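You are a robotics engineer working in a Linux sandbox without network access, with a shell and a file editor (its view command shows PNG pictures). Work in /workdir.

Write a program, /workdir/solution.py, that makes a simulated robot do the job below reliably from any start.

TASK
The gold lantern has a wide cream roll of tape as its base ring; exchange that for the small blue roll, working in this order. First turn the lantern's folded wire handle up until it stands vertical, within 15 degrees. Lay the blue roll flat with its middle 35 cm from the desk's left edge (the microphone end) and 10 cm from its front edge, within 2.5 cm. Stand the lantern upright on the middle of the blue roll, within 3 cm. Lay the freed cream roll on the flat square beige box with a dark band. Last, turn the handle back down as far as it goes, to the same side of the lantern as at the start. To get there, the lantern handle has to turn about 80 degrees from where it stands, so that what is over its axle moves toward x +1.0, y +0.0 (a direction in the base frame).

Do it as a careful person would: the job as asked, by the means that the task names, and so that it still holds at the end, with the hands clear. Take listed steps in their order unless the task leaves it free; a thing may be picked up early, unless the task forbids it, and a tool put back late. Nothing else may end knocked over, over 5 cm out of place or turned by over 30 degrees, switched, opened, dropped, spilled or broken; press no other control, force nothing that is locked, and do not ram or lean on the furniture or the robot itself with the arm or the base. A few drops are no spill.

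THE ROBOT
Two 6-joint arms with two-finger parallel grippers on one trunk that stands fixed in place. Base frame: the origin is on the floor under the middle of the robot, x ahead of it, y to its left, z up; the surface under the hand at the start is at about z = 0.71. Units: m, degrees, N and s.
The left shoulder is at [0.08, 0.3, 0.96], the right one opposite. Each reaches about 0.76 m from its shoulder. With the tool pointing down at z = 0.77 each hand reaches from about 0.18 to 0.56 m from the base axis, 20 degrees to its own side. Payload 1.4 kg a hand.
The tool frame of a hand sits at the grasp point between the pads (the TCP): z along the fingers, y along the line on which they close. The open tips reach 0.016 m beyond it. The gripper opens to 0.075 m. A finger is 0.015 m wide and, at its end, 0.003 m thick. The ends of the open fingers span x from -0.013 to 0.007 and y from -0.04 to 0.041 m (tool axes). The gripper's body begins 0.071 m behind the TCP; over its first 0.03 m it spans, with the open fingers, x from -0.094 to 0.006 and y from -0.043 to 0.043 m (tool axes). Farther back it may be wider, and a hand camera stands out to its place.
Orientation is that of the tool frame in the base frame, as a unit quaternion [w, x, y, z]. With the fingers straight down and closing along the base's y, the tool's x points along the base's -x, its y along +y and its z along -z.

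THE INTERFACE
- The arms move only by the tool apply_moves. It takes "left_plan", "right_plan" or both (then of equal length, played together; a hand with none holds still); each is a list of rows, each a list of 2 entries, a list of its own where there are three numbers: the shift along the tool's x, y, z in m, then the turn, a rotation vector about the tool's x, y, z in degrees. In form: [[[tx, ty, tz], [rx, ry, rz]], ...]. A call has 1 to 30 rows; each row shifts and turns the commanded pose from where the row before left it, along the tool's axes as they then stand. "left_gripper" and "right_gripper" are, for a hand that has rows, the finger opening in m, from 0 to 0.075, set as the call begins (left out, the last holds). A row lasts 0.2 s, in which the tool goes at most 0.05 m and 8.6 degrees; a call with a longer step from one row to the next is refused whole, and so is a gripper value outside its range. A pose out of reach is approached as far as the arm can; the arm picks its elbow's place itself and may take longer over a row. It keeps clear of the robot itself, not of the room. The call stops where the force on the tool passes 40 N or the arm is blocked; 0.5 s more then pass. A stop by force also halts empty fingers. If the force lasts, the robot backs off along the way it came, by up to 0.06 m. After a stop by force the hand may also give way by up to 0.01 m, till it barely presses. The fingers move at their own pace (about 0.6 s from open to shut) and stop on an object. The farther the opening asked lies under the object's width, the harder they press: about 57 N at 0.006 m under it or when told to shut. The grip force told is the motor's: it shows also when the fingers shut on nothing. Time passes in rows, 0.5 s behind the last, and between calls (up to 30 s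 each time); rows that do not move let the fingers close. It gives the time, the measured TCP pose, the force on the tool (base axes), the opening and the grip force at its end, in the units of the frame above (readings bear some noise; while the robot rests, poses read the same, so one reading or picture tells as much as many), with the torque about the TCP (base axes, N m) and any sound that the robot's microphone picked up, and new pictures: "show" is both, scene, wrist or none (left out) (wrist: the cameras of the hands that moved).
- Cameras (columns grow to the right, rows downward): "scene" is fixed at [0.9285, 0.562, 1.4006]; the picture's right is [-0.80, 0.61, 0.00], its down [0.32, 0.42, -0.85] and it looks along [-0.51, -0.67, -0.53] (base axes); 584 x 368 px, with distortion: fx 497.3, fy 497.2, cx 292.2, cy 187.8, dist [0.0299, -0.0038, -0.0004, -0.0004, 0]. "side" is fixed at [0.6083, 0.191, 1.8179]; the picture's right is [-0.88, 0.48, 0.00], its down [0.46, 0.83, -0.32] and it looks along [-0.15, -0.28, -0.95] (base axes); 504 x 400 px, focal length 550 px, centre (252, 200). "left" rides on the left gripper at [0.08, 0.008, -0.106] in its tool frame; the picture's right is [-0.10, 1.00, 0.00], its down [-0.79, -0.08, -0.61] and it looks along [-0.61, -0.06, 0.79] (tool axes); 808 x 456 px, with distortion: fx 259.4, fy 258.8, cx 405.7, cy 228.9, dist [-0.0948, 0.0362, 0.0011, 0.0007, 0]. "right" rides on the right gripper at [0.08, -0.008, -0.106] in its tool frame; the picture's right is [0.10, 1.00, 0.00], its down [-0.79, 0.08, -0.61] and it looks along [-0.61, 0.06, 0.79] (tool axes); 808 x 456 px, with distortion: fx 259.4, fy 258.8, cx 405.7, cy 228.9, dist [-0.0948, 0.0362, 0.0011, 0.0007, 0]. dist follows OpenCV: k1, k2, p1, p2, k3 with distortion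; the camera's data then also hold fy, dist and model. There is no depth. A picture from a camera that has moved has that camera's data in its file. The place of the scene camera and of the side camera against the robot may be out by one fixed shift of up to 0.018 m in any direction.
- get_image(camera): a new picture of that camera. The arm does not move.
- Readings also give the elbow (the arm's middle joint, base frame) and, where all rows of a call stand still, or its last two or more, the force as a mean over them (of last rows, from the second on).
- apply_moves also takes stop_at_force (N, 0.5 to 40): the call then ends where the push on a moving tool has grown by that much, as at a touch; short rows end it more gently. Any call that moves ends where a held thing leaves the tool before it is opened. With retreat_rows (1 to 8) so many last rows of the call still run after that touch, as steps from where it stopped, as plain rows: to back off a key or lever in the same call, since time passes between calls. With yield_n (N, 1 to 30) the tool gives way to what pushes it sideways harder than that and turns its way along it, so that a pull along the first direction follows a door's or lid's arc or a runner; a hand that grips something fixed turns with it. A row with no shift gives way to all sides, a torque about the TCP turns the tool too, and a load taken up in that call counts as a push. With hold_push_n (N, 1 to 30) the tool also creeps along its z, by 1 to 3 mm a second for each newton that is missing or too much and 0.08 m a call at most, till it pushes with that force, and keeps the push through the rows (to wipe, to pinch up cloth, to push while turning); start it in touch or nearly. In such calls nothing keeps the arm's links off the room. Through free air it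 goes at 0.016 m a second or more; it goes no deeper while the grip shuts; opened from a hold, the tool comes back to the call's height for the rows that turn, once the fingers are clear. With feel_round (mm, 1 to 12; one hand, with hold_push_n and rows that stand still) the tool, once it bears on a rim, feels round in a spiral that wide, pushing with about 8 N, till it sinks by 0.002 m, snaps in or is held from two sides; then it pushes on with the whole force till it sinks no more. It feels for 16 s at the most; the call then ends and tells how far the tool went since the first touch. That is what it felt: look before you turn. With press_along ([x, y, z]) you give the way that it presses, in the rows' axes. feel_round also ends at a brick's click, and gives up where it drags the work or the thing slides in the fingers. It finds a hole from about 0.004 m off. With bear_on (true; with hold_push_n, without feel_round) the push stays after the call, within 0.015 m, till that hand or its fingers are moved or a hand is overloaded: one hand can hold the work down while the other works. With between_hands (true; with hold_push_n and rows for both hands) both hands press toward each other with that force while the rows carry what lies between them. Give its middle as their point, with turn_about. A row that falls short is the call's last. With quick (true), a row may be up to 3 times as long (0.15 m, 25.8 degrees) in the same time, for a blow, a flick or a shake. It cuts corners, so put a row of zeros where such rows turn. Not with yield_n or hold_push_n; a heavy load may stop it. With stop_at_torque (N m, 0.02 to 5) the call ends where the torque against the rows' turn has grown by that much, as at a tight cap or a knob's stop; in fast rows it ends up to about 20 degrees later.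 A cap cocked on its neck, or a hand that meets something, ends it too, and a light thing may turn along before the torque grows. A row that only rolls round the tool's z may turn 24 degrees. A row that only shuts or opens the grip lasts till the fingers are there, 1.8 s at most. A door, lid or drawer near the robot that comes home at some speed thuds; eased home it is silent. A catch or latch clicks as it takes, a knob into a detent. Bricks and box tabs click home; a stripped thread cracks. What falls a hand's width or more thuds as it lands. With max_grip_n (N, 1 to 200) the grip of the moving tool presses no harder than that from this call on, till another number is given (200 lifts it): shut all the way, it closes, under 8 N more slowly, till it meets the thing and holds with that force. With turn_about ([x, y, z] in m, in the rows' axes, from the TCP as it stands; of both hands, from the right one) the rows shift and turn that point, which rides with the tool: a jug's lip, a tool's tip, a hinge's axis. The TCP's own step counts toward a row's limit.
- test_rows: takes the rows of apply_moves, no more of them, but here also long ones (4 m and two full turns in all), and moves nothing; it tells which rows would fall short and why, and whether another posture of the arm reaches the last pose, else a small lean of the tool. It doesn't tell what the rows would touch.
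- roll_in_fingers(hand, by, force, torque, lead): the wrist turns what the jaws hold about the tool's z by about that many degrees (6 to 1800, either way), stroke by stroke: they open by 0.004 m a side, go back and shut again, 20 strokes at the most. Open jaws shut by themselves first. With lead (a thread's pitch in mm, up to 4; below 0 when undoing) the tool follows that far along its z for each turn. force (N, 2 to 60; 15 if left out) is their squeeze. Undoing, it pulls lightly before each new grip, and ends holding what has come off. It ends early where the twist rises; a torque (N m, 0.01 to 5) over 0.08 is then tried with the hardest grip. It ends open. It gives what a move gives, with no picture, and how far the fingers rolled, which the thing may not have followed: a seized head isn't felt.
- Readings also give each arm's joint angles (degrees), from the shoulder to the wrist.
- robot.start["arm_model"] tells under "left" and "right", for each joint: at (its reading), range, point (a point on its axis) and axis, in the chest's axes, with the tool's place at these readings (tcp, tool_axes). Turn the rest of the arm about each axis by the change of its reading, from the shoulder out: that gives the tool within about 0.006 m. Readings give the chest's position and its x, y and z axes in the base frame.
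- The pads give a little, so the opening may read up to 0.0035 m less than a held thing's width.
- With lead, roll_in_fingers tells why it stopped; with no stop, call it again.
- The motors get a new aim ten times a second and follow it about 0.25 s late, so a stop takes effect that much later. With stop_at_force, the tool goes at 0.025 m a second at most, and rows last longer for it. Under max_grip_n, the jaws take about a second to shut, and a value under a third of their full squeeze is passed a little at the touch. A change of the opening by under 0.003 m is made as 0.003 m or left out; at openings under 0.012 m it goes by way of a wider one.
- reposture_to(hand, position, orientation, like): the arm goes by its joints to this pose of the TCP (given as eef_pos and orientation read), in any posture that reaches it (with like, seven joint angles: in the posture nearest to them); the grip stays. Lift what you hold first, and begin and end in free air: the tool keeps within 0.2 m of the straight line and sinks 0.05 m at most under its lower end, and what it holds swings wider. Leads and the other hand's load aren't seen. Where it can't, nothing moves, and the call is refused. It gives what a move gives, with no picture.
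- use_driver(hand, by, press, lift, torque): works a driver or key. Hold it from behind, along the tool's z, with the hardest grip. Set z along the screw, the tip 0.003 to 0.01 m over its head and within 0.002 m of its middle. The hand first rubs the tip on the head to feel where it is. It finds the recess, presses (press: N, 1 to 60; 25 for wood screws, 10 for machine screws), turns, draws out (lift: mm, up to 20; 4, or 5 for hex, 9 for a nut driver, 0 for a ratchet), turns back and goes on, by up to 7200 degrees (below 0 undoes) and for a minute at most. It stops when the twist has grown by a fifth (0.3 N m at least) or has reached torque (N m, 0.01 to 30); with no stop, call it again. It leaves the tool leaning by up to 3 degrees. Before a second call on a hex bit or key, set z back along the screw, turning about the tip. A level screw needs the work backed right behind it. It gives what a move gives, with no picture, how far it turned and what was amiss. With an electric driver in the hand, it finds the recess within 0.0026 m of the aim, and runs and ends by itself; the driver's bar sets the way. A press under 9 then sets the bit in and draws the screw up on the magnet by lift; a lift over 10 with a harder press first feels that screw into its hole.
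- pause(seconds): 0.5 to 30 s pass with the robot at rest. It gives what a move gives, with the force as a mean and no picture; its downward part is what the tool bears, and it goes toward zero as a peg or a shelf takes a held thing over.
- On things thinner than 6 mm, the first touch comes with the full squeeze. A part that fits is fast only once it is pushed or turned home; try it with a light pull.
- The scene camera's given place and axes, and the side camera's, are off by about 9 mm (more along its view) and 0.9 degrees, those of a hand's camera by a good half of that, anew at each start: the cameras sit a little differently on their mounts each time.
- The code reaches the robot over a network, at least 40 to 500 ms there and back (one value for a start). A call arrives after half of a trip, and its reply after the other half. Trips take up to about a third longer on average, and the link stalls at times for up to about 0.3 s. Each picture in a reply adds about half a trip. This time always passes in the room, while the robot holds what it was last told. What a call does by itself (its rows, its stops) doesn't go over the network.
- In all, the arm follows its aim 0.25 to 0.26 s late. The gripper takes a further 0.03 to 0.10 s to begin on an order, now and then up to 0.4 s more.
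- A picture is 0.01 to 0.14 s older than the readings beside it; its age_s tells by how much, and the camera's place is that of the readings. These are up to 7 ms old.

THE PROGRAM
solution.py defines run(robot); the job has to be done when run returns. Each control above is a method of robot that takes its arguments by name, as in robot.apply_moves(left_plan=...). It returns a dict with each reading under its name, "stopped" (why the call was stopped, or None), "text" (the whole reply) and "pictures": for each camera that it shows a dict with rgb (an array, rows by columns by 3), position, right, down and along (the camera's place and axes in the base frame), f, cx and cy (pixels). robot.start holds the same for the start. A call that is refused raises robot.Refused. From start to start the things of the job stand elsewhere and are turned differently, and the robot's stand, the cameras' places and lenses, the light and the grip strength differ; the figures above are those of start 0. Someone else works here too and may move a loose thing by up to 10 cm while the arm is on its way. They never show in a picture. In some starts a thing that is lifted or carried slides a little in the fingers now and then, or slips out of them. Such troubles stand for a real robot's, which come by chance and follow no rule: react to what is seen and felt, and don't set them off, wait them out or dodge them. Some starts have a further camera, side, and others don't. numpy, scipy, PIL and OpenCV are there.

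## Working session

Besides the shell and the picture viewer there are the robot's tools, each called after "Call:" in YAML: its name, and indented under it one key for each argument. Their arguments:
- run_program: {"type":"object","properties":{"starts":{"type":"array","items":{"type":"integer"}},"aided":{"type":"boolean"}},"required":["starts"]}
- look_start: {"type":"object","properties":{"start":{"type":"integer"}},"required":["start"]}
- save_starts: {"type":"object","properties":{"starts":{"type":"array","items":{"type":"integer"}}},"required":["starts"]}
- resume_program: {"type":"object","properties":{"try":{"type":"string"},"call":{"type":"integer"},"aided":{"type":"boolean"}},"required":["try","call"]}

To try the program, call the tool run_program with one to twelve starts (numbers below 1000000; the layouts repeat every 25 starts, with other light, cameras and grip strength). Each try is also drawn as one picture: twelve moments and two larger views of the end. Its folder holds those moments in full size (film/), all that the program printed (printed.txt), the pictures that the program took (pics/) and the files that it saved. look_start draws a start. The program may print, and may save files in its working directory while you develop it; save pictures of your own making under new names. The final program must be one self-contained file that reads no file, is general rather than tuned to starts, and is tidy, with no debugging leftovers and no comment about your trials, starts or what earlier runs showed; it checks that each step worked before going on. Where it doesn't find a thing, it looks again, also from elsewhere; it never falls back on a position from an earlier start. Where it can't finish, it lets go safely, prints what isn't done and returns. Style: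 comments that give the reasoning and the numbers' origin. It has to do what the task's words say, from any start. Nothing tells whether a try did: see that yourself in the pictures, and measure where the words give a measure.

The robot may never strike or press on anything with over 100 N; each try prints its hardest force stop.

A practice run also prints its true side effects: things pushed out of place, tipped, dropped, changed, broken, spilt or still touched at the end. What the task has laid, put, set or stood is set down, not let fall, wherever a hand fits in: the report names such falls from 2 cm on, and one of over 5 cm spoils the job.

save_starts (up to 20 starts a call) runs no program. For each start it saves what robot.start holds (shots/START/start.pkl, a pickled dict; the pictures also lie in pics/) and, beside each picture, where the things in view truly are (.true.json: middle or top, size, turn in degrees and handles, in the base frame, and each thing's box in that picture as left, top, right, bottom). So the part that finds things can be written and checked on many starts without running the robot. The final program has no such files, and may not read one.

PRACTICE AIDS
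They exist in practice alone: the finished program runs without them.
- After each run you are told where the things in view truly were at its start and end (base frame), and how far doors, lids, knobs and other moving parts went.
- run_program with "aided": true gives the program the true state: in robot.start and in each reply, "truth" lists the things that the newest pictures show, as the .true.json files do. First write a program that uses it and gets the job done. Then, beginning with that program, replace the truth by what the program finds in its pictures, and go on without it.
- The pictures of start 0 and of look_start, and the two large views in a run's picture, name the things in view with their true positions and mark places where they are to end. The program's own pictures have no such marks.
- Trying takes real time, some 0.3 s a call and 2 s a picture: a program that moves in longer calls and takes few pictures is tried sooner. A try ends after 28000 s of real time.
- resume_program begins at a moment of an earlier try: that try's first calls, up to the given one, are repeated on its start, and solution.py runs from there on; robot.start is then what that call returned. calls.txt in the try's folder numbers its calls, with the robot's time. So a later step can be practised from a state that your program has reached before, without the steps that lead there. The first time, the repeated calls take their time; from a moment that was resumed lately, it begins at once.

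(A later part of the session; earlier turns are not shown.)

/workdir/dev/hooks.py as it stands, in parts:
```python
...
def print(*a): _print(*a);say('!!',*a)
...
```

Call:
run_program:
  starts: [230,231,232,233,234,235,236,237,238,239,240,241]
  aided: false

```text
start 230: the program ran to its end; ended at 262 s after 134 calls; force stops 0; side effects: none; picture: runs/034_start230/film.png
truly, at the start (base frame, m): lantern handle middle [0.308, -0.17, 0.787], turned to 80.0 degrees (shut -80.0, open 80.0); insulating tape middle [0.338, -0.285, 0.722], turned 171.0 degrees; desk left side top [0.42, 0.07, 0.71], turned -90.0 degrees; table lantern middle [0.4, -0.17, 0.805], turned -90.0 degrees; masking tape middle [0.4, -0.17, 0.725], turned -90.0 degrees; sealed box of bass strings middle [0.496, -0.374, 0.72], turned -136.0 degrees; microphone arm middle [0.435, 0.296, 0.813], turned to 0.0 degrees (shut -50.0, open 15.0); microphone forearm middle [0.506, 0.29, 0.884], turned to -0.0 degrees (shut -40.0, open 60.0); microphone mute button middle [0.421, 0.191, 0.893], slid to -0.0 (shut 0.0, open 0.002); microphone middle [0.414, 0.174, 0.86], turned to -0.0 degrees (shut -10.0, open 45.0); lantern dial middle [0.4, -0.17, 0.876], turned to 120.0 degrees (shut 0.0, open 180.0); headset middle [0.5, 0.435, 0.801], turned -90.0 degrees; felt desk mat middle [0.463, -0.392, 0.711], turned -90.0 degrees; small monitor middle [0.678, -0.368, 0.846], turned to -0.0 degrees (shut 0.0, open 20.0); brown phone middle [0.657, -0.109, 0.828], turned 1.0 degrees; steel tumbler middle [0.611, 0.056, 0.796], turned -90.0 degrees
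truly, at the end (base frame, m): lantern handle middle [0.307, 0.006, 0.778], turned to 80.0 degrees (shut -80.0, open 80.0); insulating tape middle [0.396, 0.037, 0.719], turned -139.0 degrees; desk left side top [0.42, 0.07, 0.71], turned -90.0 degrees; table lantern middle [0.393, 0.038, 0.796], turned -70.0 degrees; masking tape middle [0.505, -0.372, 0.739], turned -87.0 degrees; sealed box of bass strings middle [0.497, -0.374, 0.72], turned -136.0 degrees; microphone forearm middle [0.506, 0.29, 0.884], turned to -0.0 degrees (shut -40.0, open 60.0); microphone arm middle [0.435, 0.296, 0.813], turned to 0.0 degrees (shut -50.0, open 15.0); microphone mute button middle [0.421, 0.191, 0.893], slid to -0.0 (shut 0.0, open 0.002); lantern dial middle [0.393, 0.038, 0.867], turned to 120.0 degrees (shut 0.0, open 180.0); microphone middle [0.414, 0.174, 0.86], turned to -0.0 degrees (shut -10.0, open 45.0); headset middle [0.5, 0.435, 0.801], turned -90.0 degrees; felt desk mat middle [0.464, -0.392, 0.711], turned -90.0 degrees; brown phone middle [0.657, -0.109, 0.828], turned 1.0 degrees; small monitor middle [0.678, -0.368, 0.846], turned to -0.0 degrees (shut 0.0, open 20.0)
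truly, parts that move: lantern handle turns from -80 (shut) to 80 (open) degrees: 80 at the start, 1.1 to 80 on the way, 80 at the end; microphone arm turns from -50 (shut) to 15 (open) degrees: 0 at the start, 0 to 0 on the way, 0 at the end; microphone forearm turns from -40 (shut) to 60 (open) degrees: -0 at the start, -0 to -0 on the way, -0 at the end; microphone mute button slides from 0 (shut) to 2 (open) mm: -0 at the start, -0 to -0 on the way, -0 at the end; microphone turns from -10 (shut) to 45 (open) degrees: -0 at the start, -0 to -0 on the way, -0 at the end; lantern dial turns from 0 (shut) to 180 (open) degrees: 120 at the start, 120 to 120 on the way, 120 at the end; small monitor turns from 0 (shut) to 20 (open) degrees: -0 at the start, -0 to -0 on the way, -0 at the end; thumb ball turns from 0 (shut) to 360 (open) degrees: -0 at the start, -0 to -0 on the way, -0 at the end

start 231: the program ran to its end; ended at 225 s after 133 calls; force stops 0; side effects: none; picture: runs/034_start231/film.png
truly, at the start (base frame, m): lantern handle middle [0.408, -0.17, 0.787], turned to 80.0 degrees (shut -80.0, open 80.0); insulating tape middle [0.458, -0.423, 0.722], turned -179.0 degrees; desk left side top [0.52, 0.07, 0.71], turned -90.0 degrees; table lantern middle [0.5, -0.17, 0.805], turned -90.0 degrees; masking tape middle [0.5, -0.17, 0.725], turned -90.0 degrees; sealed box of bass strings middle [0.622, -0.405, 0.72], turned 38.0 degrees; microphone arm middle [0.535, 0.296, 0.813], turned to 0.0 degrees (shut -50.0, open 15.0); microphone mute button middle [0.521, 0.191, 0.893], slid to -0.0 (shut 0.0, open 0.002); lantern dial middle [0.5, -0.17, 0.876], turned to 120.0 degrees (shut 0.0, open 180.0); microphone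 middle [0.514, 0.174, 0.86], turned to -0.0 degrees (shut -10.0, open 45.0); microphone forearm middle [0.606, 0.29, 0.884], turned to -0.0 degrees (shut -40.0, open 60.0); felt desk mat middle [0.563, -0.392, 0.711], turned -90.0 degrees; headset middle [0.6, 0.435, 0.801], turned -90.0 degrees; palm pad middle [0.479, -0.64, 0.72]; small monitor middle [0.778, -0.368, 0.846], turned to -0.0 degrees (shut 0.0, open 20.0); thumb ball middle [0.597, -0.619, 0.74], turned to -0.0 degrees (shut 0.0, open 360.0)
truly, at the end (base frame, m): lantern handle middle [0.403, 0.005, 0.778], turned to 80.0 degrees (shut -80.0, open 80.0); insulating tape middle [0.492, 0.034, 0.719], turned -118.0 degrees; desk left side top [0.52, 0.07, 0.71], turned -90.0 degrees; table lantern middle [0.489, 0.036, 0.796], turned -71.0 degrees; masking tape middle [0.625, -0.402, 0.739], turned -94.0 degrees; sealed box of bass strings middle [0.622, -0.405, 0.72], turned 38.0 degrees; lantern dial middle [0.489, 0.036, 0.867], turned to 120.0 degrees (shut 0.0, open 180.0); microphone arm middle [0.535, 0.296, 0.813], turned to 0.0 degrees (shut -50.0, open 15.0); microphone forearm middle [0.606, 0.29, 0.884], turned to -0.0 degrees (shut -40.0, open 60.0); microphone middle [0.514, 0.174, 0.86], turned to -0.0 degrees (shut -10.0, open 45.0); headset middle [0.6, 0.435, 0.801], turned -90.0 degrees; felt desk mat middle [0.563, -0.392, 0.711], turned -90.0 degrees
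truly, parts that move: lantern handle turns from -80 (shut) to 80 (open) degrees: 80 at the start, 0.7 to 80 on the way, 80 at the end; microphone arm turns from -50 (shut) to 15 (open) degrees: 0 at the start, 0 to 0 on the way, 0 at the end; microphone mute button slides from 0 (shut) to 2 (open) mm: -0 at the start, -0 to -0 on the way, -0 at the end; lantern dial turns from 0 (shut) to 180 (open) degrees: 120 at the start, 120 to 120 on the way, 120 at the end; microphone turns from -10 (shut) to 45 (open) degrees: -0 at the start, -0 to -0 on the way, -0 at the end; microphone forearm turns from -40 (shut) to 60 (open) degrees: -0 at the start, -0 to -0 on the way, -0 at the end; small monitor turns from 0 (shut) to 20 (open) degrees: -0 at the start, -0 to -0 on the way, -0 at the end; thumb ball turns from 0 (shut) to 360 (open) degrees: -0 at the start, -0 to -0 on the way, -0 at the end

start 232: the program ran to its end; ended at 240 s after 134 calls; force stops 0; side effects: none; picture: runs/034_start232/film.png
truly, at the start (base frame, m): lantern handle middle [0.308, -0.12, 0.787], turned to 80.0 degrees (shut -80.0, open 80.0); insulating tape middle [0.353, -0.251, 0.722], turned -34.0 degrees; desk left side top [0.42, 0.12, 0.71], turned -90.0 degrees; table lantern middle [0.4, -0.12, 0.805], turned -90.0 degrees; masking tape middle [0.4, -0.12, 0.725], turned -90.0 degrees; sealed box of bass strings middle [0.506, -0.249, 0.72], turned 0.0 degrees; microphone mute button middle [0.421, 0.241, 0.893], slid to -0.0 (shut 0.0, open 0.002); microphone middle [0.414, 0.224, 0.86], turned to -0.0 degrees (shut -10.0, open 45.0); microphone arm middle [0.435, 0.346, 0.813], turned to 0.0 degrees (shut -50.0, open 15.0); lantern dial middle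 [0.4, -0.12, 0.876], turned to 120.0 degrees (shut 0.0, open 180.0); felt desk mat middle [0.463, -0.342, 0.711], turned -90.0 degrees; microphone forearm middle [0.506, 0.34, 0.884], turned to -0.0 degrees (shut -40.0, open 60.0); small monitor middle [0.678, -0.318, 0.846], turned to -0.0 degrees (shut 0.0, open 20.0); headset middle [0.5, 0.485, 0.801], turned -90.0 degrees; thumb ball middle [0.497, -0.569, 0.74], turned to -0.0 degrees (shut 0.0, open 360.0); palm pad middle [0.379, -0.59, 0.72]
truly, at the end (base frame, m): lantern handle middle [0.302, 0.044, 0.778], turned to 80.0 degrees (shut -80.0, open 80.0); insulating tape middle [0.393, 0.081, 0.719], turned 8.0 degrees; desk left side top [0.42, 0.12, 0.71], turned -90.0 degrees; table lantern middle [0.388, 0.075, 0.796], turned -71.0 degrees; masking tape middle [0.51, -0.245, 0.739], turned -92.0 degrees; sealed box of bass strings middle [0.506, -0.249, 0.72], turned 0.0 degrees; microphone mute button middle [0.421, 0.241, 0.893], slid to -0.0 (shut 0.0, open 0.002); microphone forearm middle [0.506, 0.34, 0.884], turned to -0.0 degrees (shut -40.0, open 60.0); microphone arm middle [0.435, 0.346, 0.813], turned to 0.0 degrees (shut -50.0, open 15.0); microphone middle [0.414, 0.224, 0.86], turned to -0.0 degrees (shut -10.0, open 45.0); lantern dial middle [0.388, 0.075, 0.867], turned to 120.0 degrees (shut 0.0, open 180.0); headset middle [0.5, 0.485, 0.801], turned -90.0 degrees; felt desk mat middle [0.463, -0.342, 0.711], turned -90.0 degrees; small monitor middle [0.678, -0.318, 0.846], turned to -0.0 degrees (shut 0.0, open 20.0); brown phone middle [0.657, -0.059, 0.828], turned 1.0 degrees
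truly, parts that move: lantern handle turns from -80 (shut) to 80 (open) degrees: 80 at the start, -1.2 to 80 on the way, 80 at the end; microphone mute button slides from 0 (shut) to 2 (open) mm: -0 at the start, -0 to -0 on the way, -0 at the end; microphone turns from -10 (shut) to 45 (open) degrees: -0 at the start, -0 to -0 on the way, -0 at the end; microphone arm turns from -50 (shut) to 15 (open) degrees: 0 at the start, 0 to 0 on the way, 0 at the end; lantern dial turns from 0 (shut) to 180 (open) degrees: 120 at the start, 120 to 120 on the way, 120 at the end; microphone forearm turns from -40 (shut) to 60 (open) degrees: -0 at the start, -0 to -0 on the way, -0 at the end; small monitor turns from 0 (shut) to 20 (open) degrees: -0 at the start, -0 to -0 on the way, -0 at the end; thumb ball turns from 0 (shut) to 360 (open) degrees: -0 at the start, -0 to -0 on the way, -0 at the end

start 233: the program ran to its end; ended at 243 s after 150 calls; force stops 0; side effects: none; picture: runs/034_start233/film.png
truly, at the start (base frame, m): lantern handle middle [0.55, 0.027, 0.787], turned to 80.0 degrees (shut -80.0, open 80.0); insulating tape middle [0.728, -0.105, 0.722], turned 6.0 degrees; desk left side top [0.46, 0.276, 0.71], turned -45.0 degrees; table lantern middle [0.615, 0.092, 0.805], turned -45.0 degrees; masking tape middle [0.615, 0.092, 0.725], turned -45.0 degrees; sealed box of bass strings middle [0.761, 0.148, 0.72], turned -126.0 degrees; microphone middle [0.382, 0.345, 0.86], turned to -0.0 degrees (shut -10.0, open 45.0); microphone mute button middle [0.375, 0.362, 0.893], slid to -0.0 (shut 0.0, open 0.002); microphone arm middle [0.311, 0.446, 0.813], turned to 0.0 degrees (shut -50.0, open 15.0); microphone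 forearm middle [0.365, 0.492, 0.884], turned to -0.0 degrees (shut -40.0, open 60.0); headset middle [0.258, 0.59, 0.801], turned -45.0 degrees; steel tumbler middle [0.605, 0.401, 0.796], turned -45.0 degrees; lantern dial middle [0.615, 0.092, 0.876], turned to 120.0 degrees (shut 0.0, open 180.0); desk drawer middle [0.539, 0.285, 0.588], slid to 0.0 (shut 0.0, open 0.21)
truly, at the end (base frame, m): lantern handle middle [0.433, 0.141, 0.778], turned to 80.0 degrees (shut -80.0, open 80.0); insulating tape middle [0.464, 0.227, 0.719], turned 39.0 degrees; desk left side top [0.46, 0.276, 0.71], turned -45.0 degrees; table lantern middle [0.471, 0.225, 0.796], turned -25.0 degrees; masking tape middle [0.745, 0.147, 0.739], turned -70.0 degrees; sealed box of bass strings middle [0.761, 0.149, 0.72], turned -126.0 degrees; microphone mute button middle [0.375, 0.362, 0.893], slid to -0.0 (shut 0.0, open 0.002); microphone forearm middle [0.365, 0.492, 0.884], turned to -0.0 degrees (shut -40.0, open 60.0); microphone middle [0.382, 0.345, 0.86], turned to -0.0 degrees (shut -10.0, open 45.0); microphone arm middle [0.311, 0.446, 0.813], turned to 0.0 degrees (shut -50.0, open 15.0); lantern dial middle [0.471, 0.225, 0.867], turned to 120.0 degrees (shut 0.0, open 180.0); headset middle [0.258, 0.59, 0.801], turned -45.0 degrees; steel tumbler middle [0.605, 0.401, 0.796], turned -45.0 degrees
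truly, parts that move: lantern handle turns from -80 (shut) to 80 (open) degrees: 80 at the start, -1.1 to 80 on the way, 80 at the end; microphone turns from -10 (shut) to 45 (open) degrees: -0 at the start, -0 to -0 on the way, -0 at the end; microphone mute button slides from 0 (shut) to 2 (open) mm: -0 at the start, -0 to -0 on the way, -0 at the end; microphone arm turns from -50 (shut) to 15 (open) degrees: 0 at the start, 0 to 0 on the way, 0 at the end; microphone forearm turns from -40 (shut) to 60 (open) degrees: -0 at the start, -0 to -0 on the way, -0 at the end; lantern dial turns from 0 (shut) to 180 (open) degrees: 120 at the start, 120 to 120 on the way, 120 at the end; desk drawer slides from 0 (shut) to 210 (open) mm: 0 at the start, 0 to 0 on the way, 0 at the end; small monitor turns from 0 (shut) to 20 (open) degrees: -0 at the start, -0 to -0 on the way, -0 at the end

start 234: the program ran to its end; ended at 284 s after 132 calls; force stops 0; side effects: none; picture: runs/034_start234/film.png
truly, at the start (base frame, m): lantern handle middle [0.408, -0.12, 0.787], turned to 80.0 degrees (shut -80.0, open 80.0); insulating tape middle [0.492, -0.384, 0.722], turned -123.0 degrees; desk left side top [0.52, 0.12, 0.71], turned -90.0 degrees; table lantern middle [0.5, -0.12, 0.805], turned -90.0 degrees; masking tape middle [0.5, -0.12, 0.725], turned -90.0 degrees; sealed box of bass strings middle [0.61, -0.339, 0.72], turned -90.0 degrees; microphone mute button middle [0.521, 0.241, 0.893], slid to -0.0 (shut 0.0, open 0.002); microphone middle [0.514, 0.224, 0.86], turned to -0.0 degrees (shut -10.0, open 45.0); microphone arm middle [0.535, 0.346, 0.813], turned to 0.0 degrees (shut -50.0, open 15.0); lantern dial middle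 [0.5, -0.12, 0.876], turned to 120.0 degrees (shut 0.0, open 180.0); microphone forearm middle [0.606, 0.34, 0.884], turned to -0.0 degrees (shut -40.0, open 60.0); felt desk mat middle [0.563, -0.342, 0.711], turned -90.0 degrees; headset middle [0.6, 0.485, 0.801], turned -90.0 degrees; palm pad middle [0.479, -0.59, 0.72]; thumb ball middle [0.597, -0.569, 0.74], turned to -0.0 degrees (shut 0.0, open 360.0); steel tumbler middle [0.711, 0.106, 0.796], turned -90.0 degrees
truly, at the end (base frame, m): lantern handle middle [0.406, 0.051, 0.778], turned to 80.0 degrees (shut -80.0, open 80.0); insulating tape middle [0.495, 0.084, 0.719], turned -63.0 degrees; desk left side top [0.52, 0.12, 0.71], turned -90.0 degrees; table lantern middle [0.492, 0.081, 0.796], turned -70.0 degrees; masking tape middle [0.612, -0.336, 0.739], turned -92.0 degrees; sealed box of bass strings middle [0.61, -0.339, 0.72], turned -90.0 degrees; microphone mute button middle [0.521, 0.241, 0.893], slid to -0.0 (shut 0.0, open 0.002); microphone arm middle [0.535, 0.346, 0.813], turned to 0.0 degrees (shut -50.0, open 15.0); microphone middle [0.514, 0.224, 0.86], turned to -0.0 degrees (shut -10.0, open 45.0); microphone forearm middle [0.606, 0.34, 0.884], turned to -0.0 degrees (shut -40.0, open 60.0); lantern dial middle [0.492, 0.081, 0.867], turned to 120.0 degrees (shut 0.0, open 180.0); felt desk mat middle [0.563, -0.342, 0.711], turned -90.0 degrees; headset middle [0.6, 0.485, 0.801], turned -90.0 degrees
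truly, parts that move: lantern handle turns from -80 (shut) to 80 (open) degrees: 80 at the start, -2.1 to 80 on the way, 80 at the end; microphone mute button slides from 0 (shut) to 2 (open) mm: -0 at the start, -0 to -0 on the way, -0 at the end; microphone turns from -10 (shut) to 45 (open) degrees: -0 at the start, -0 to -0 on the way, -0 at the end; microphone arm turns from -50 (shut) to 15 (open) degrees: 0 at the start, 0 to 0 on the way, 0 at the end; lantern dial turns from 0 (shut) to 180 (open) degrees: 120 at the start, 120 to 120 on the way, 120 at the end; microphone forearm turns from -40 (shut) to 60 (open) degrees: -0 at the start, -0 to -0 on the way, -0 at the end; thumb ball turns from 0 (shut) to 360 (open) degrees: -0 at the start, -0 to -0 on the way, -0 at the end; small monitor turns from 0 (shut) to 20 (open) degrees: -0 at the start, -0 to -0 on the way, -0 at the end

start 235: the program ran to its end; ended at 246 s after 136 calls; force stops 0; side effects: none; picture: runs/034_start235/film.png
truly, at the start (base frame, m): lantern handle middle [0.358, -0.12, 0.787], turned to 80.0 degrees (shut -80.0, open 80.0); insulating tape middle [0.387, -0.238, 0.722], turned 11.0 degrees; desk left side top [0.47, 0.12, 0.71], turned -90.0 degrees; table lantern middle [0.45, -0.12, 0.805], turned -90.0 degrees; masking tape middle [0.45, -0.12, 0.725], turned -90.0 degrees; sealed box of bass strings middle [0.57, -0.372, 0.72], turned -33.0 degrees; microphone mute button middle [0.471, 0.241, 0.893], slid to -0.0 (shut 0.0, open 0.002); microphone middle [0.464, 0.224, 0.86], turned to -0.0 degrees (shut -10.0, open 45.0); microphone arm middle [0.485, 0.346, 0.813], turned to 0.0 degrees (shut -50.0, open 15.0); microphone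 forearm middle [0.556, 0.34, 0.884], turned to -0.0 degrees (shut -40.0, open 60.0); lantern dial middle [0.45, -0.12, 0.876], turned to 120.0 degrees (shut 0.0, open 180.0); felt desk mat middle [0.513, -0.342, 0.711], turned -90.0 degrees; headset middle [0.55, 0.485, 0.801], turned -90.0 degrees; palm pad middle [0.429, -0.59, 0.72]; small monitor middle [0.728, -0.318, 0.846], turned to -0.0 degrees (shut 0.0, open 20.0); thumb ball middle [0.547, -0.569, 0.74], turned to -0.0 degrees (shut 0.0, open 360.0)
truly, at the end (base frame, m): lantern handle middle [0.351, 0.051, 0.778], turned to 80.0 degrees (shut -80.0, open 80.0); insulating tape middle [0.442, 0.081, 0.719], turned 61.0 degrees; desk left side top [0.47, 0.12, 0.71], turned -90.0 degrees; table lantern middle [0.438, 0.08, 0.796], turned -71.0 degrees; masking tape middle [0.572, -0.37, 0.739], turned -92.0 degrees; sealed box of bass strings middle [0.57, -0.372, 0.72], turned -33.0 degrees; microphone mute button middle [0.471, 0.241, 0.893], slid to -0.0 (shut 0.0, open 0.002); microphone arm middle [0.485, 0.346, 0.813], turned to 0.0 degrees (shut -50.0, open 15.0); microphone forearm middle [0.556, 0.34, 0.884], turned to -0.0 degrees (shut -40.0, open 60.0); microphone middle [0.464, 0.224, 0.86], turned to -0.0 degrees (shut -10.0, open 45.0); lantern dial middle [0.438, 0.08, 0.867], turned to 120.0 degrees (shut 0.0, open 180.0); headset middle [0.55, 0.485, 0.801], turned -90.0 degrees; felt desk mat middle [0.513, -0.342, 0.711], turned -90.0 degrees; small monitor middle [0.728, -0.318, 0.846], turned to -0.0 degrees (shut 0.0, open 20.0)
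truly, parts that move: lantern handle turns from -80 (shut) to 80 (open) degrees: 80 at the start, 0 to 80 on the way, 80 at the end; microphone mute button slides from 0 (shut) to 2 (open) mm: -0 at the start, -0 to -0 on the way, -0 at the end; microphone turns from -10 (shut) to 45 (open) degrees: -0 at the start, -0 to -0 on the way, -0 at the end; microphone arm turns from -50 (shut) to 15 (open) degrees: 0 at the start, 0 to 0 on the way, 0 at the end; microphone forearm turns from -40 (shut) to 60 (open) degrees: -0 at the start, -0 to -0 on the way, -0 at the end; lantern dial turns from 0 (shut) to 180 (open) degrees: 120 at the start, 120 to 120 on the way, 120 at the end; small monitor turns from 0 (shut) to 20 (open) degrees: -0 at the start, -0 to -0 on the way, -0 at the end; thumb ball turns from 0 (shut) to 360 (open) degrees: -0 at the start, -0 to -0 on the way, -0 at the end

start 236: the program ran to its end; ended at 221 s after 137 calls; force stops 0; side effects: none; picture: runs/034_start236/film.png
truly, at the start (base frame, m): lantern handle middle [0.308, -0.12, 0.787], turned to 80.0 degrees (shut -80.0, open 80.0); insulating tape middle [0.37, -0.308, 0.722], turned 111.0 degrees; desk left side top [0.42, 0.12, 0.71], turned -90.0 degrees; table lantern middle [0.4, -0.12, 0.805], turned -90.0 degrees; masking tape middle [0.4, -0.12, 0.725], turned -90.0 degrees; sealed box of bass strings middle [0.488, -0.311, 0.72], turned -10.0 degrees; microphone mute button middle [0.421, 0.241, 0.893], slid to -0.0 (shut 0.0, open 0.002); microphone middle [0.414, 0.224, 0.86], turned to -0.0 degrees (shut -10.0, open 45.0); microphone arm middle [0.435, 0.346, 0.813], turned to 0.0 degrees (shut -50.0, open 15.0); lantern dial middle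 [0.4, -0.12, 0.876], turned to 120.0 degrees (shut 0.0, open 180.0); felt desk mat middle [0.463, -0.342, 0.711], turned -90.0 degrees; microphone forearm middle [0.506, 0.34, 0.884], turned to -0.0 degrees (shut -40.0, open 60.0); small monitor middle [0.678, -0.318, 0.846], turned to -0.0 degrees (shut 0.0, open 20.0); headset middle [0.5, 0.485, 0.801], turned -90.0 degrees; thumb ball middle [0.497, -0.569, 0.74], turned to -0.0 degrees (shut 0.0, open 360.0); small monitor stand middle [0.7, -0.318, 0.756], turned -90.0 degrees
truly, at the end (base frame, m): lantern handle middle [0.308, 0.045, 0.778], turned to 80.0 degrees (shut -80.0, open 80.0); insulating tape middle [0.396, 0.081, 0.719], turned 172.0 degrees; desk left side top [0.42, 0.12, 0.71], turned -90.0 degrees; table lantern middle [0.394, 0.077, 0.796], turned -70.0 degrees; masking tape middle [0.493, -0.307, 0.739], turned -91.0 degrees; sealed box of bass strings middle [0.488, -0.311, 0.72], turned -10.0 degrees; microphone mute button middle [0.421, 0.241, 0.893], slid to -0.0 (shut 0.0, open 0.002); microphone forearm middle [0.506, 0.34, 0.884], turned to -0.0 degrees (shut -40.0, open 60.0); microphone arm middle [0.435, 0.346, 0.813], turned to 0.0 degrees (shut -50.0, open 15.0); microphone middle [0.414, 0.224, 0.86], turned to -0.0 degrees (shut -10.0, open 45.0); lantern dial middle [0.394, 0.077, 0.867], turned to 120.0 degrees (shut 0.0, open 180.0); headset middle [0.5, 0.485, 0.801], turned -90.0 degrees; felt desk mat middle [0.463, -0.342, 0.711], turned -90.0 degrees; small monitor middle [0.678, -0.318, 0.846], turned to -0.0 degrees (shut 0.0, open 20.0); brown phone middle [0.657, -0.059, 0.828], turned 1.0 degrees
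truly, parts that move: lantern handle turns from -80 (shut) to 80 (open) degrees: 80 at the start, 0.8 to 80 on the way, 80 at the end; microphone mute button slides from 0 (shut) to 2 (open) mm: -0 at the start, -0 to -0 on the way, -0 at the end; microphone turns from -10 (shut) to 45 (open) degrees: -0 at the start, -0 to -0 on the way, -0 at the end; microphone arm turns from -50 (shut) to 15 (open) degrees: 0 at the start, 0 to 0 on the way, 0 at the end; lantern dial turns from 0 (shut) to 180 (open) degrees: 120 at the start, 120 to 120 on the way, 120 at the end; microphone forearm turns from -40 (shut) to 60 (open) degrees: -0 at the start, -0 to -0 on the way, -0 at the end; small monitor turns from 0 (shut) to 20 (open) degrees: -0 at the start, -0 to -0 on the way, -0 at the end; thumb ball turns from 0 (shut) to 360 (open) degrees: -0 at the start, -0 to -0 on the way, -0 at the end

start 237: the program ran to its end; ended at 275 s after 161 calls; force stops 0; side effects: none; picture: runs/034_start237/film.png
truly, at the start (base frame, m): lantern handle middle [0.358, -0.12, 0.787], turned to 80.0 degrees (shut -80.0, open 80.0); insulating tape middle [0.382, -0.392, 0.722], turned -46.0 degrees; desk left side top [0.47, 0.12, 0.71], turned -90.0 degrees; table lantern middle [0.45, -0.12, 0.805], turned -90.0 degrees; masking tape middle [0.45, -0.12, 0.725], turned -90.0 degrees; sealed box of bass strings middle [0.596, -0.378, 0.72], turned 72.0 degrees; microphone mute button middle [0.471, 0.241, 0.893], slid to -0.0 (shut 0.0, open 0.002); microphone middle [0.464, 0.224, 0.86], turned to -0.0 degrees (shut -10.0, open 45.0); microphone arm middle [0.485, 0.346, 0.813], turned to 0.0 degrees (shut -50.0, open 15.0); microphone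 forearm middle [0.556, 0.34, 0.884], turned to -0.0 degrees (shut -40.0, open 60.0); lantern dial middle [0.45, -0.12, 0.876], turned to 120.0 degrees (shut 0.0, open 180.0); felt desk mat middle [0.513, -0.342, 0.711], turned -90.0 degrees; headset middle [0.55, 0.485, 0.801], turned -90.0 degrees; small monitor middle [0.728, -0.318, 0.846], turned to -0.0 degrees (shut 0.0, open 20.0); palm pad middle [0.429, -0.59, 0.72]; thumb ball middle [0.547, -0.569, 0.74], turned to -0.0 degrees (shut 0.0, open 360.0)
truly, at the end (base frame, m): lantern handle middle [0.35, 0.042, 0.778], turned to 80.0 degrees (shut -80.0, open 80.0); insulating tape middle [0.44, 0.077, 0.719], turned -36.0 degrees; desk left side top [0.47, 0.12, 0.71], turned -90.0 degrees; table lantern middle [0.436, 0.074, 0.796], turned -69.0 degrees; masking tape middle [0.599, -0.38, 0.739], turned -87.0 degrees; sealed box of bass strings middle [0.596, -0.378, 0.72], turned 72.0 degrees; microphone mute button middle [0.471, 0.241, 0.893], slid to -0.0 (shut 0.0, open 0.002); microphone arm middle [0.485, 0.346, 0.813], turned to 0.0 degrees (shut -50.0, open 15.0); microphone forearm middle [0.556, 0.34, 0.884], turned to -0.0 degrees (shut -40.0, open 60.0); microphone middle [0.464, 0.224, 0.86], turned to -0.0 degrees (shut -10.0, open 45.0); lantern dial middle [0.436, 0.074, 0.867], turned to 120.0 degrees (shut 0.0, open 180.0); headset middle [0.55, 0.485, 0.801], turned -90.0 degrees; felt desk mat middle [0.513, -0.342, 0.711], turned -90.0 degrees; small monitor middle [0.728, -0.318, 0.846], turned to -0.0 degrees (shut 0.0, open 20.0)
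truly, parts that move: lantern handle turns from -80 (shut) to 80 (open) degrees: 80 at the start, -1.8 to 80 on the way, 80 at the end; microphone mute button slides from 0 (shut) to 2 (open) mm: -0 at the start, -0 to -0 on the way, -0 at the end; microphone turns from -10 (shut) to 45 (open) degrees: -0 at the start, -0 to -0 on the way, -0 at the end; microphone arm turns from -50 (shut) to 15 (open) degrees: 0 at the start, 0 to 0 on the way, 0 at the end; microphone forearm turns from -40 (shut) to 60 (open) degrees: -0 at the start, -0 to -0 on the way, -0 at the end; lantern dial turns from 0 (shut) to 180 (open) degrees: 120 at the start, 120 to 120 on the way, 120 at the end; small monitor turns from 0 (shut) to 20 (open) degrees: -0 at the start, -0 to -0 on the way, -0 at the end; thumb ball turns from 0 (shut) to 360 (open) degrees: -0 at the start, -0 to -0 on the way, -0 at the end

start 238: the program ran to its end; ended at 282 s after 172 calls; force stops 0; side effects: none; picture: runs/034_start238/film.png
truly, at the start (base frame, m): lantern handle middle [0.358, -0.12, 0.787], turned to 80.0 degrees (shut -80.0, open 80.0); insulating tape middle [0.477, -0.272, 0.722], turned -167.0 degrees; desk left side top [0.47, 0.12, 0.71], turned -90.0 degrees; table lantern middle [0.45, -0.12, 0.805], turned -90.0 degrees; masking tape middle [0.45, -0.12, 0.725], turned -90.0 degrees; sealed box of bass strings middle [0.589, -0.221, 0.72], turned -174.0 degrees; microphone mute button middle [0.471, 0.241, 0.893], slid to -0.0 (shut 0.0, open 0.002); microphone middle [0.464, 0.224, 0.86], turned to -0.0 degrees (shut -10.0, open 45.0); microphone arm middle [0.485, 0.346, 0.813], turned to 0.0 degrees (shut -50.0, open 15.0); microphone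 forearm middle [0.556, 0.34, 0.884], turned to -0.0 degrees (shut -40.0, open 60.0); lantern dial middle [0.45, -0.12, 0.876], turned to 120.0 degrees (shut 0.0, open 180.0); felt desk mat middle [0.513, -0.342, 0.711], turned -90.0 degrees; headset middle [0.55, 0.485, 0.801], turned -90.0 degrees; palm pad middle [0.429, -0.59, 0.72]; small monitor middle [0.728, -0.318, 0.846], turned to -0.0 degrees (shut 0.0, open 20.0); thumb ball middle [0.547, -0.569, 0.74], turned to -0.0 degrees (shut 0.0, open 360.0)
truly, at the end (base frame, m): lantern handle middle [0.35, 0.044, 0.778], turned to 80.0 degrees (shut -80.0, open 80.0); insulating tape middle [0.435, 0.078, 0.719], turned -116.0 degrees; desk left side top [0.47, 0.12, 0.71], turned -90.0 degrees; table lantern middle [0.436, 0.075, 0.796], turned -70.0 degrees; masking tape middle [0.592, -0.219, 0.739], turned -92.0 degrees; sealed box of bass strings middle [0.589, -0.221, 0.72], turned -174.0 degrees; microphone mute button middle [0.471, 0.241, 0.893], slid to -0.0 (shut 0.0, open 0.002); microphone arm middle [0.485, 0.346, 0.813], turned to 0.0 degrees (shut -50.0, open 15.0); microphone forearm middle [0.556, 0.34, 0.884], turned to -0.0 degrees (shut -40.0, open 60.0); microphone middle [0.464, 0.224, 0.86], turned to -0.0 degrees (shut -10.0, open 45.0); lantern dial middle [0.436, 0.075, 0.867], turned to 120.0 degrees (shut 0.0, open 180.0); headset middle [0.55, 0.485, 0.801], turned -90.0 degrees; felt desk mat middle [0.513, -0.342, 0.711], turned -90.0 degrees
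truly, parts that move: lantern handle turns from -80 (shut) to 80 (open) degrees: 80 at the start, -0.2 to 80 on the way, 80 at the end; microphone mute button slides from 0 (shut) to 2 (open) mm: -0 at the start, -0 to -0 on the way, -0 at the end; microphone turns from -10 (shut) to 45 (open) degrees: -0 at the start, -0 to -0 on the way, -0 at the end; microphone arm turns from -50 (shut) to 15 (open) degrees: 0 at the start, 0 to 0 on the way, 0 at the end; microphone forearm turns from -40 (shut) to 60 (open) degrees: -0 at the start, -0 to -0 on the way, -0 at the end; lantern dial turns from 0 (shut) to 180 (open) degrees: 120 at the start, 120 to 120 on the way, 120 at the end; small monitor turns from 0 (shut) to 20 (open) degrees: -0 at the start, -0 to -0 on the way, -0 at the end; thumb ball turns from 0 (shut) to 360 (open) degrees: -0 at the start, -0 to -0 on the way, -0 at the end

start 239: the program ran to its end; ended at 281 s after 169 calls; force stops 0; side effects: none; picture: runs/034_start239/film.png
truly, at the start (base frame, m): lantern handle middle [0.358, -0.12, 0.787], turned to 80.0 degrees (shut -80.0, open 80.0); insulating tape middle [0.397, -0.337, 0.722], turned 46.0 degrees; desk left side top [0.47, 0.12, 0.71], turned -90.0 degrees; table lantern middle [0.45, -0.12, 0.805], turned -90.0 degrees; masking tape middle [0.45, -0.12, 0.725], turned -90.0 degrees; sealed box of bass strings middle [0.554, -0.371, 0.72], turned -6.0 degrees; microphone mute button middle [0.471, 0.241, 0.893], slid to -0.0 (shut 0.0, open 0.002); microphone middle [0.464, 0.224, 0.86], turned to -0.0 degrees (shut -10.0, open 45.0); microphone arm middle [0.485, 0.346, 0.813], turned to 0.0 degrees (shut -50.0, open 15.0); microphone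 forearm middle [0.556, 0.34, 0.884], turned to -0.0 degrees (shut -40.0, open 60.0); lantern dial middle [0.45, -0.12, 0.876], turned to 120.0 degrees (shut 0.0, open 180.0); felt desk mat middle [0.513, -0.342, 0.711], turned -90.0 degrees; headset middle [0.55, 0.485, 0.801], turned -90.0 degrees; small monitor middle [0.728, -0.318, 0.846], turned to -0.0 degrees (shut 0.0, open 20.0); palm pad middle [0.429, -0.59, 0.72]; thumb ball middle [0.547, -0.569, 0.74], turned to -0.0 degrees (shut 0.0, open 360.0)
truly, at the end (base frame, m): lantern handle middle [0.349, 0.049, 0.778], turned to 80.0 degrees (shut -80.0, open 80.0); insulating tape middle [0.437, 0.08, 0.719], turned 109.0 degrees; desk left side top [0.47, 0.12, 0.71], turned -90.0 degrees; table lantern middle [0.435, 0.079, 0.796], turned -71.0 degrees; masking tape middle [0.555, -0.367, 0.739], turned -93.0 degrees; sealed box of bass strings middle [0.554, -0.371, 0.72], turned -6.0 degrees; microphone mute button middle [0.471, 0.241, 0.893], slid to -0.0 (shut 0.0, open 0.002); microphone arm middle [0.485, 0.346, 0.813], turned to 0.0 degrees (shut -50.0, open 15.0); microphone forearm middle [0.556, 0.34, 0.884], turned to -0.0 degrees (shut -40.0, open 60.0); microphone middle [0.464, 0.224, 0.86], turned to -0.0 degrees (shut -10.0, open 45.0); lantern dial middle [0.435, 0.079, 0.867], turned to 120.0 degrees (shut 0.0, open 180.0); felt desk mat middle [0.513, -0.342, 0.711], turned -90.0 degrees; headset middle [0.55, 0.485, 0.801], turned -90.0 degrees; small monitor middle [0.728, -0.318, 0.846], turned to -0.0 degrees (shut 0.0, open 20.0)
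truly, parts that move: lantern handle turns from -80 (shut) to 80 (open) degrees: 80 at the start, -1.5 to 80 on the way, 80 at the end; microphone mute button slides from 0 (shut) to 2 (open) mm: -0 at the start, -0 to -0 on the way, -0 at the end; microphone turns from -10 (shut) to 45 (open) degrees: -0 at the start, -0 to -0 on the way, -0 at the end; microphone arm turns from -50 (shut) to 15 (open) degrees: 0 at the start, 0 to 0 on the way, 0 at the end; microphone forearm turns from -40 (shut) to 60 (open) degrees: -0 at the start, -0 to -0 on the way, -0 at the end; lantern dial turns from 0 (shut) to 180 (open) degrees: 120 at the start, 120 to 120 on the way, 120 at the end; small monitor turns from 0 (shut) to 20 (open) degrees: -0 at the start, -0 to -0 on the way, -0 at the end; thumb ball turns from 0 (shut) to 360 (open) degrees: -0 at the start, -0 to -0 on the way, -0 at the end

start 240: the program ran to its end; ended at 361 s after 174 calls; force stops 0; side effects: none; picture: runs/034_start240/film.png
truly, at the start (base frame, m): lantern handle middle [0.358, -0.12, 0.787], turned to 80.0 degrees (shut -80.0, open 80.0); insulating tape middle [0.412, -0.383, 0.722], turned 113.0 degrees; desk left side top [0.47, 0.12, 0.71], turned -90.0 degrees; table lantern middle [0.45, -0.12, 0.805], turned -90.0 degrees; masking tape middle [0.45, -0.12, 0.725], turned -90.0 degrees; sealed box of bass strings middle [0.597, -0.121, 0.72], turned -174.0 degrees; microphone mute button middle [0.471, 0.241, 0.893], slid to -0.0 (shut 0.0, open 0.002); microphone middle [0.464, 0.224, 0.86], turned to -0.0 degrees (shut -10.0, open 45.0); microphone arm middle [0.485, 0.346, 0.813], turned to 0.0 degrees (shut -50.0, open 15.0); microphone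 forearm middle [0.556, 0.34, 0.884], turned to -0.0 degrees (shut -40.0, open 60.0); lantern dial middle [0.45, -0.12, 0.876], turned to 120.0 degrees (shut 0.0, open 180.0); felt desk mat middle [0.513, -0.342, 0.711], turned -90.0 degrees; headset middle [0.55, 0.485, 0.801], turned -90.0 degrees; small monitor middle [0.728, -0.318, 0.846], turned to -0.0 degrees (shut 0.0, open 20.0); palm pad middle [0.429, -0.59, 0.72]; thumb ball middle [0.547, -0.569, 0.74], turned to -0.0 degrees (shut 0.0, open 360.0)
truly, at the end (base frame, m): lantern handle middle [0.344, 0.046, 0.778], turned to 80.0 degrees (shut -80.0, open 80.0); insulating tape middle [0.439, 0.081, 0.719], turned 155.0 degrees; desk left side top [0.47, 0.12, 0.71], turned -90.0 degrees; table lantern middle [0.431, 0.076, 0.796], turned -71.0 degrees; masking tape middle [0.6, -0.119, 0.739], turned -91.0 degrees; sealed box of bass strings middle [0.597, -0.121, 0.72], turned -174.0 degrees; microphone mute button middle [0.471, 0.241, 0.893], slid to -0.0 (shut 0.0, open 0.002); microphone arm middle [0.485, 0.346, 0.813], turned to 0.0 degrees (shut -50.0, open 15.0); microphone forearm middle [0.556, 0.34, 0.884], turned to -0.0 degrees (shut -40.0, open 60.0); microphone middle [0.464, 0.224, 0.86], turned to -0.0 degrees (shut -10.0, open 45.0); lantern dial middle [0.431, 0.076, 0.867], turned to 120.0 degrees (shut 0.0, open 180.0); felt desk mat middle [0.513, -0.342, 0.711], turned -90.0 degrees; headset middle [0.55, 0.485, 0.801], turned -90.0 degrees; small monitor middle [0.728, -0.318, 0.846], turned to -0.0 degrees (shut 0.0, open 20.0)
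truly, parts that move: lantern handle turns from -80 (shut) to 80 (open) degrees: 80 at the start, 0.1 to 80 on the way, 80 at the end; microphone mute button slides from 0 (shut) to 2 (open) mm: -0 at the start, -0 to -0 on the way, -0 at the end; microphone turns from -10 (shut) to 45 (open) degrees: -0 at the start, -0 to -0 on the way, -0 at the end; microphone arm turns from -50 (shut) to 15 (open) degrees: 0 at the start, 0 to 0 on the way, 0 at the end; microphone forearm turns from -40 (shut) to 60 (open) degrees: -0 at the start, -0 to -0 on the way, -0 at the end; lantern dial turns from 0 (shut) to 180 (open) degrees: 120 at the start, 120 to 120 on the way, 120 at the end; small monitor turns from 0 (shut) to 20 (open) degrees: -0 at the start, -0 to -0 on the way, -0 at the end; thumb ball turns from 0 (shut) to 360 (open) degrees: -0 at the start, -0 to -0 on the way, -0 at the end

start 241: the program ran to its end; ended at 239 s after 136 calls; force stops 0; side effects: none; picture: runs/034_start241/film.png
truly, at the start (base frame, m): lantern handle middle [0.358, -0.17, 0.787], turned to 80.0 degrees (shut -80.0, open 80.0); insulating tape middle [0.417, -0.452, 0.722], turned 78.0 degrees; desk left side top [0.47, 0.07, 0.71], turned -90.0 degrees; table lantern middle [0.45, -0.17, 0.805], turned -90.0 degrees; masking tape middle [0.45, -0.17, 0.725], turned -90.0 degrees; sealed box of bass strings middle [0.548, -0.374, 0.72], turned -115.0 degrees; microphone arm middle [0.485, 0.296, 0.813], turned to 0.0 degrees (shut -50.0, open 15.0); microphone mute button middle [0.471, 0.191, 0.893], slid to -0.0 (shut 0.0, open 0.002); lantern dial middle [0.45, -0.17, 0.876], turned to 120.0 degrees (shut 0.0, open 180.0); microphone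 middle [0.464, 0.174, 0.86], turned to -0.0 degrees (shut -10.0, open 45.0); microphone forearm middle [0.556, 0.29, 0.884], turned to -0.0 degrees (shut -40.0, open 60.0); felt desk mat middle [0.513, -0.392, 0.711], turned -90.0 degrees; headset middle [0.55, 0.435, 0.801], turned -90.0 degrees; small monitor middle [0.728, -0.368, 0.846], turned to -0.0 degrees (shut 0.0, open 20.0); brown phone middle [0.707, -0.109, 0.828], turned 1.0 degrees; steel tumbler middle [0.661, 0.056, 0.796], turned -90.0 degrees
truly, at the end (base frame, m): lantern handle middle [0.354, 0.004, 0.778], turned to 80.0 degrees (shut -80.0, open 80.0); insulating tape middle [0.442, 0.035, 0.719], turned 137.0 degrees; desk left side top [0.47, 0.07, 0.71], turned -90.0 degrees; table lantern middle [0.44, 0.036, 0.796], turned -70.0 degrees; masking tape middle [0.548, -0.371, 0.739], turned -91.0 degrees; sealed box of bass strings middle [0.548, -0.374, 0.72], turned -115.0 degrees; lantern dial middle [0.44, 0.036, 0.867], turned to 120.0 degrees (shut 0.0, open 180.0); microphone arm middle [0.485, 0.296, 0.813], turned to 0.0 degrees (shut -50.0, open 15.0); microphone mute button middle [0.471, 0.191, 0.893], slid to -0.0 (shut 0.0, open 0.002); microphone forearm middle [0.556, 0.29, 0.884], turned to -0.0 degrees (shut -40.0, open 60.0); microphone middle [0.464, 0.174, 0.86], turned to -0.0 degrees (shut -10.0, open 45.0); headset middle [0.55, 0.435, 0.801], turned -90.0 degrees; felt desk mat middle [0.513, -0.392, 0.711], turned -90.0 degrees; brown phone middle [0.707, -0.109, 0.828], turned 1.0 degrees
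truly, parts that move: lantern handle turns from -80 (shut) to 80 (open) degrees: 80 at the start, 0.6 to 80 on the way, 80 at the end; microphone arm turns from -50 (shut) to 15 (open) degrees: 0 at the start, 0 to 0 on the way, 0 at the end; microphone mute button slides from 0 (shut) to 2 (open) mm: -0 at the start, -0 to -0 on the way, -0 at the end; lantern dial turns from 0 (shut) to 180 (open) degrees: 120 at the start, 120 to 120 on the way, 120 at the end; microphone turns from -10 (shut) to 45 (open) degrees: -0 at the start, -0 to -0 on the way, -0 at the end; microphone forearm turns from -40 (shut) to 60 (open) degrees: -0 at the start, -0 to -0 on the way, -0 at the end; small monitor turns from 0 (shut) to 20 (open) degrees: -0 at the start, -0 to -0 on the way, -0 at the end; thumb ball turns from 0 (shut) to 360 (open) degrees: -0 at the start, -0 to -0 on the way, -0 at the end
```

```bash
cd /workdir; python3 - <<'E'
import numpy as np
# start: lantern start, blue end, lantern end, cream end, box end
R={230:((.4,-.17),(.396,.037),(.393,.038),(.505,-.372),(.497,-.374)),
231:((.5,-.17),(.492,.034),(.489,.036),(.625,-.402),(.622,-.405)),
232:((.4,-.12),(.393,.081),(.388,.075),(.51,-.245),(.506,-.249)),
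233:(None,(.464,.227),(.471,.225),(.745,.147),(.761,.149)),
234:((.5,-.12),(.495,.084),(.492,.081),(.612,-.336),(.61,-.339)),
235:((.45,-.12),(.442,.081),(.438,.08),(.572,-.37),(.57,-.372)),
236:((.4,-.12),(.396,.081),(.394,.077),(.493,-.307),(.488,-.311)),
237:((.45,-.12),(.44,.077),(.436,.074),(.599,-.38),(.596,-.378)),
238:((.45,-.12),(.435,.078),(.436,.075),(.592,-.219),(.589,-.221)),
239:((.45,-.12),(.437,.08),(.435,.079),(.555,-.367),(.554,-.371)),
240:((.45,-.12),(.439,.081),(.431,.076),(.6,-.119),(.597,-.121)),
241:((.45,-.17),(.442,.035),(.44,.036),(.548,-.371),(.548,-.374))}
for s,(l0,b,l,c,x) in R.items():
    g=np.array([.467,.226]) if l0 is None else np.add(l0,[-.01,.2])
    d=lambda a,b:round(1e3*np.linalg.norm(np.subtract(a,b)))
    print(s,'blue',d(b,g),'lantern',d(l,b),'cream',d(c,x))
E
wc -c runs/034_*/printed.txt; for s in 230 233 237 238 239 240; do echo $s $(awk '/get_image/{printf "%s(%ds) ",$1,$2}' runs/034_start$s/calls.txt); done; md5sum solution.py runs/034_start241/solution.py
```

```text
230 blue 9 lantern 3 cream 8
231 blue 4 lantern 4 cream 4
232 blue 3 lantern 8 cream 6
233 blue 3 lantern 7 cream 16
234 blue 6 lantern 4 cream 4
235 blue 2 lantern 4 cream 3
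236 blue 6 lantern 4 cream 6
237 blue 3 lantern 5 cream 4
238 blue 5 lantern 3 cream 4
239 blue 3 lantern 2 cream 4
240 blue 1 lantern 9 cream 4
241 blue 5 lantern 2 cream 3
0 runs/034_start230/printed.txt
0 runs/034_start231/printed.txt
0 runs/034_start232/printed.txt
0 runs/034_start233/printed.txt
0 runs/034_start234/printed.txt
0 runs/034_start235/printed.txt
0 runs/034_start236/printed.txt
0 runs/034_start237/printed.txt
0 runs/034_start238/printed.txt
0 runs/034_start239/printed.txt
0 runs/034_start240/printed.txt
0 runs/034_start241/printed.txt
0 total
230 3(6s) 5(22s) 7(24s) 10(29s) 12(35s) 15(38s) 30(67s) 32(70s) 34(74s) 37(78s) 48(104s) 61(123s) 63(127s) 65(132s) 68(135s) 74(148s) 77(153s) 88(172s) 90(175s) 92(179s) 94(184s) 97(187s) 104(202s) 113(215s) 115(220s) 117(228s) 119(231s) 133(257s)
233 3(5s) 5(21s) 7(22s) 9(24s) 12(31s) 14(34s) 17(36s) 32(61s) 34(65s) 36(67s) 49(92s) 61(106s) 63(108s) 65(114s) 67(115s) 73(128s) 76(131s) 90(151s) 92(154s) 94(156s) 97(163s) 99(165s) 101(167s) 103(170s) 107(173s) 116(186s) 128(201s) 130(206s) 132(212s) 134(213s) 149(239s)
237 3(5s) 5(21s) 7(23s) 10(27s) 12(31s) 15(33s) 30(57s) 32(60s) 34(63s) 38(66s) 46(90s) 58(105s) 60(113s) 63(116s) 74(138s) 86(153s) 88(156s) 90(161s) 92(163s) 97(173s) 100(176s) 109(191s) 111(194s) 113(197s) 115(202s) 118(204s) 127(221s) 139(235s) 141(240s) 143(245s) 146(247s) 160(271s)
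238 3(5s) 5(20s) 7(22s) 10(27s) 12(30s) 15(33s) 29(56s) 31(59s) 33(61s) 37(65s) 45(91s) 58(108s) 60(113s) 64(116s) 75(130s) 90(149s) 92(152s) 94(158s) 98(162s) 105(175s) 108(180s) 118(197s) 120(200s) 122(202s) 124(207s) 128(210s) 136(224s) 149(240s) 151(244s) 153(248s) 156(251s) 171(278s)
239 3(5s) 5(19s) 7(20s) 10(25s) 12(29s) 15(31s) 28(52s) 30(55s) 32(57s) 36(60s) 43(81s) 55(96s) 57(100s) 60(102s) 63(108s) 65(114s) 69(117s) 81(138s) 93(153s) 95(156s) 97(162s) 101(165s) 107(177s) 110(182s) 120(198s) 122(200s) 124(203s) 126(208s) 128(210s) 136(224s) 149(239s) 151(243s) 153(251s) 155(253s) 168(277s)
240 3(6s) 5(21s) 7(23s) 10(30s) 12(34s) 16(39s) 31(68s) 33(73s) 35(76s) 39(81s) 48(111s) 59(130s) 61(135s) 64(139s) 73(154s) 87(177s) 89(181s) 91(188s) 94(192s) 104(215s) 106(222s) 110(227s) 117(242s) 120(249s) 126(263s) 128(267s) 130(270s) 132(275s) 134(277s) 142(293s) 154(311s) 156(316s) 158(324s) 160(327s) 173(356s)
0007e8a67f3457d515fe9299233c4c52  solution.py
0007e8a67f3457d515fe9299233c4c52  runs/034_start241/solution.py
```

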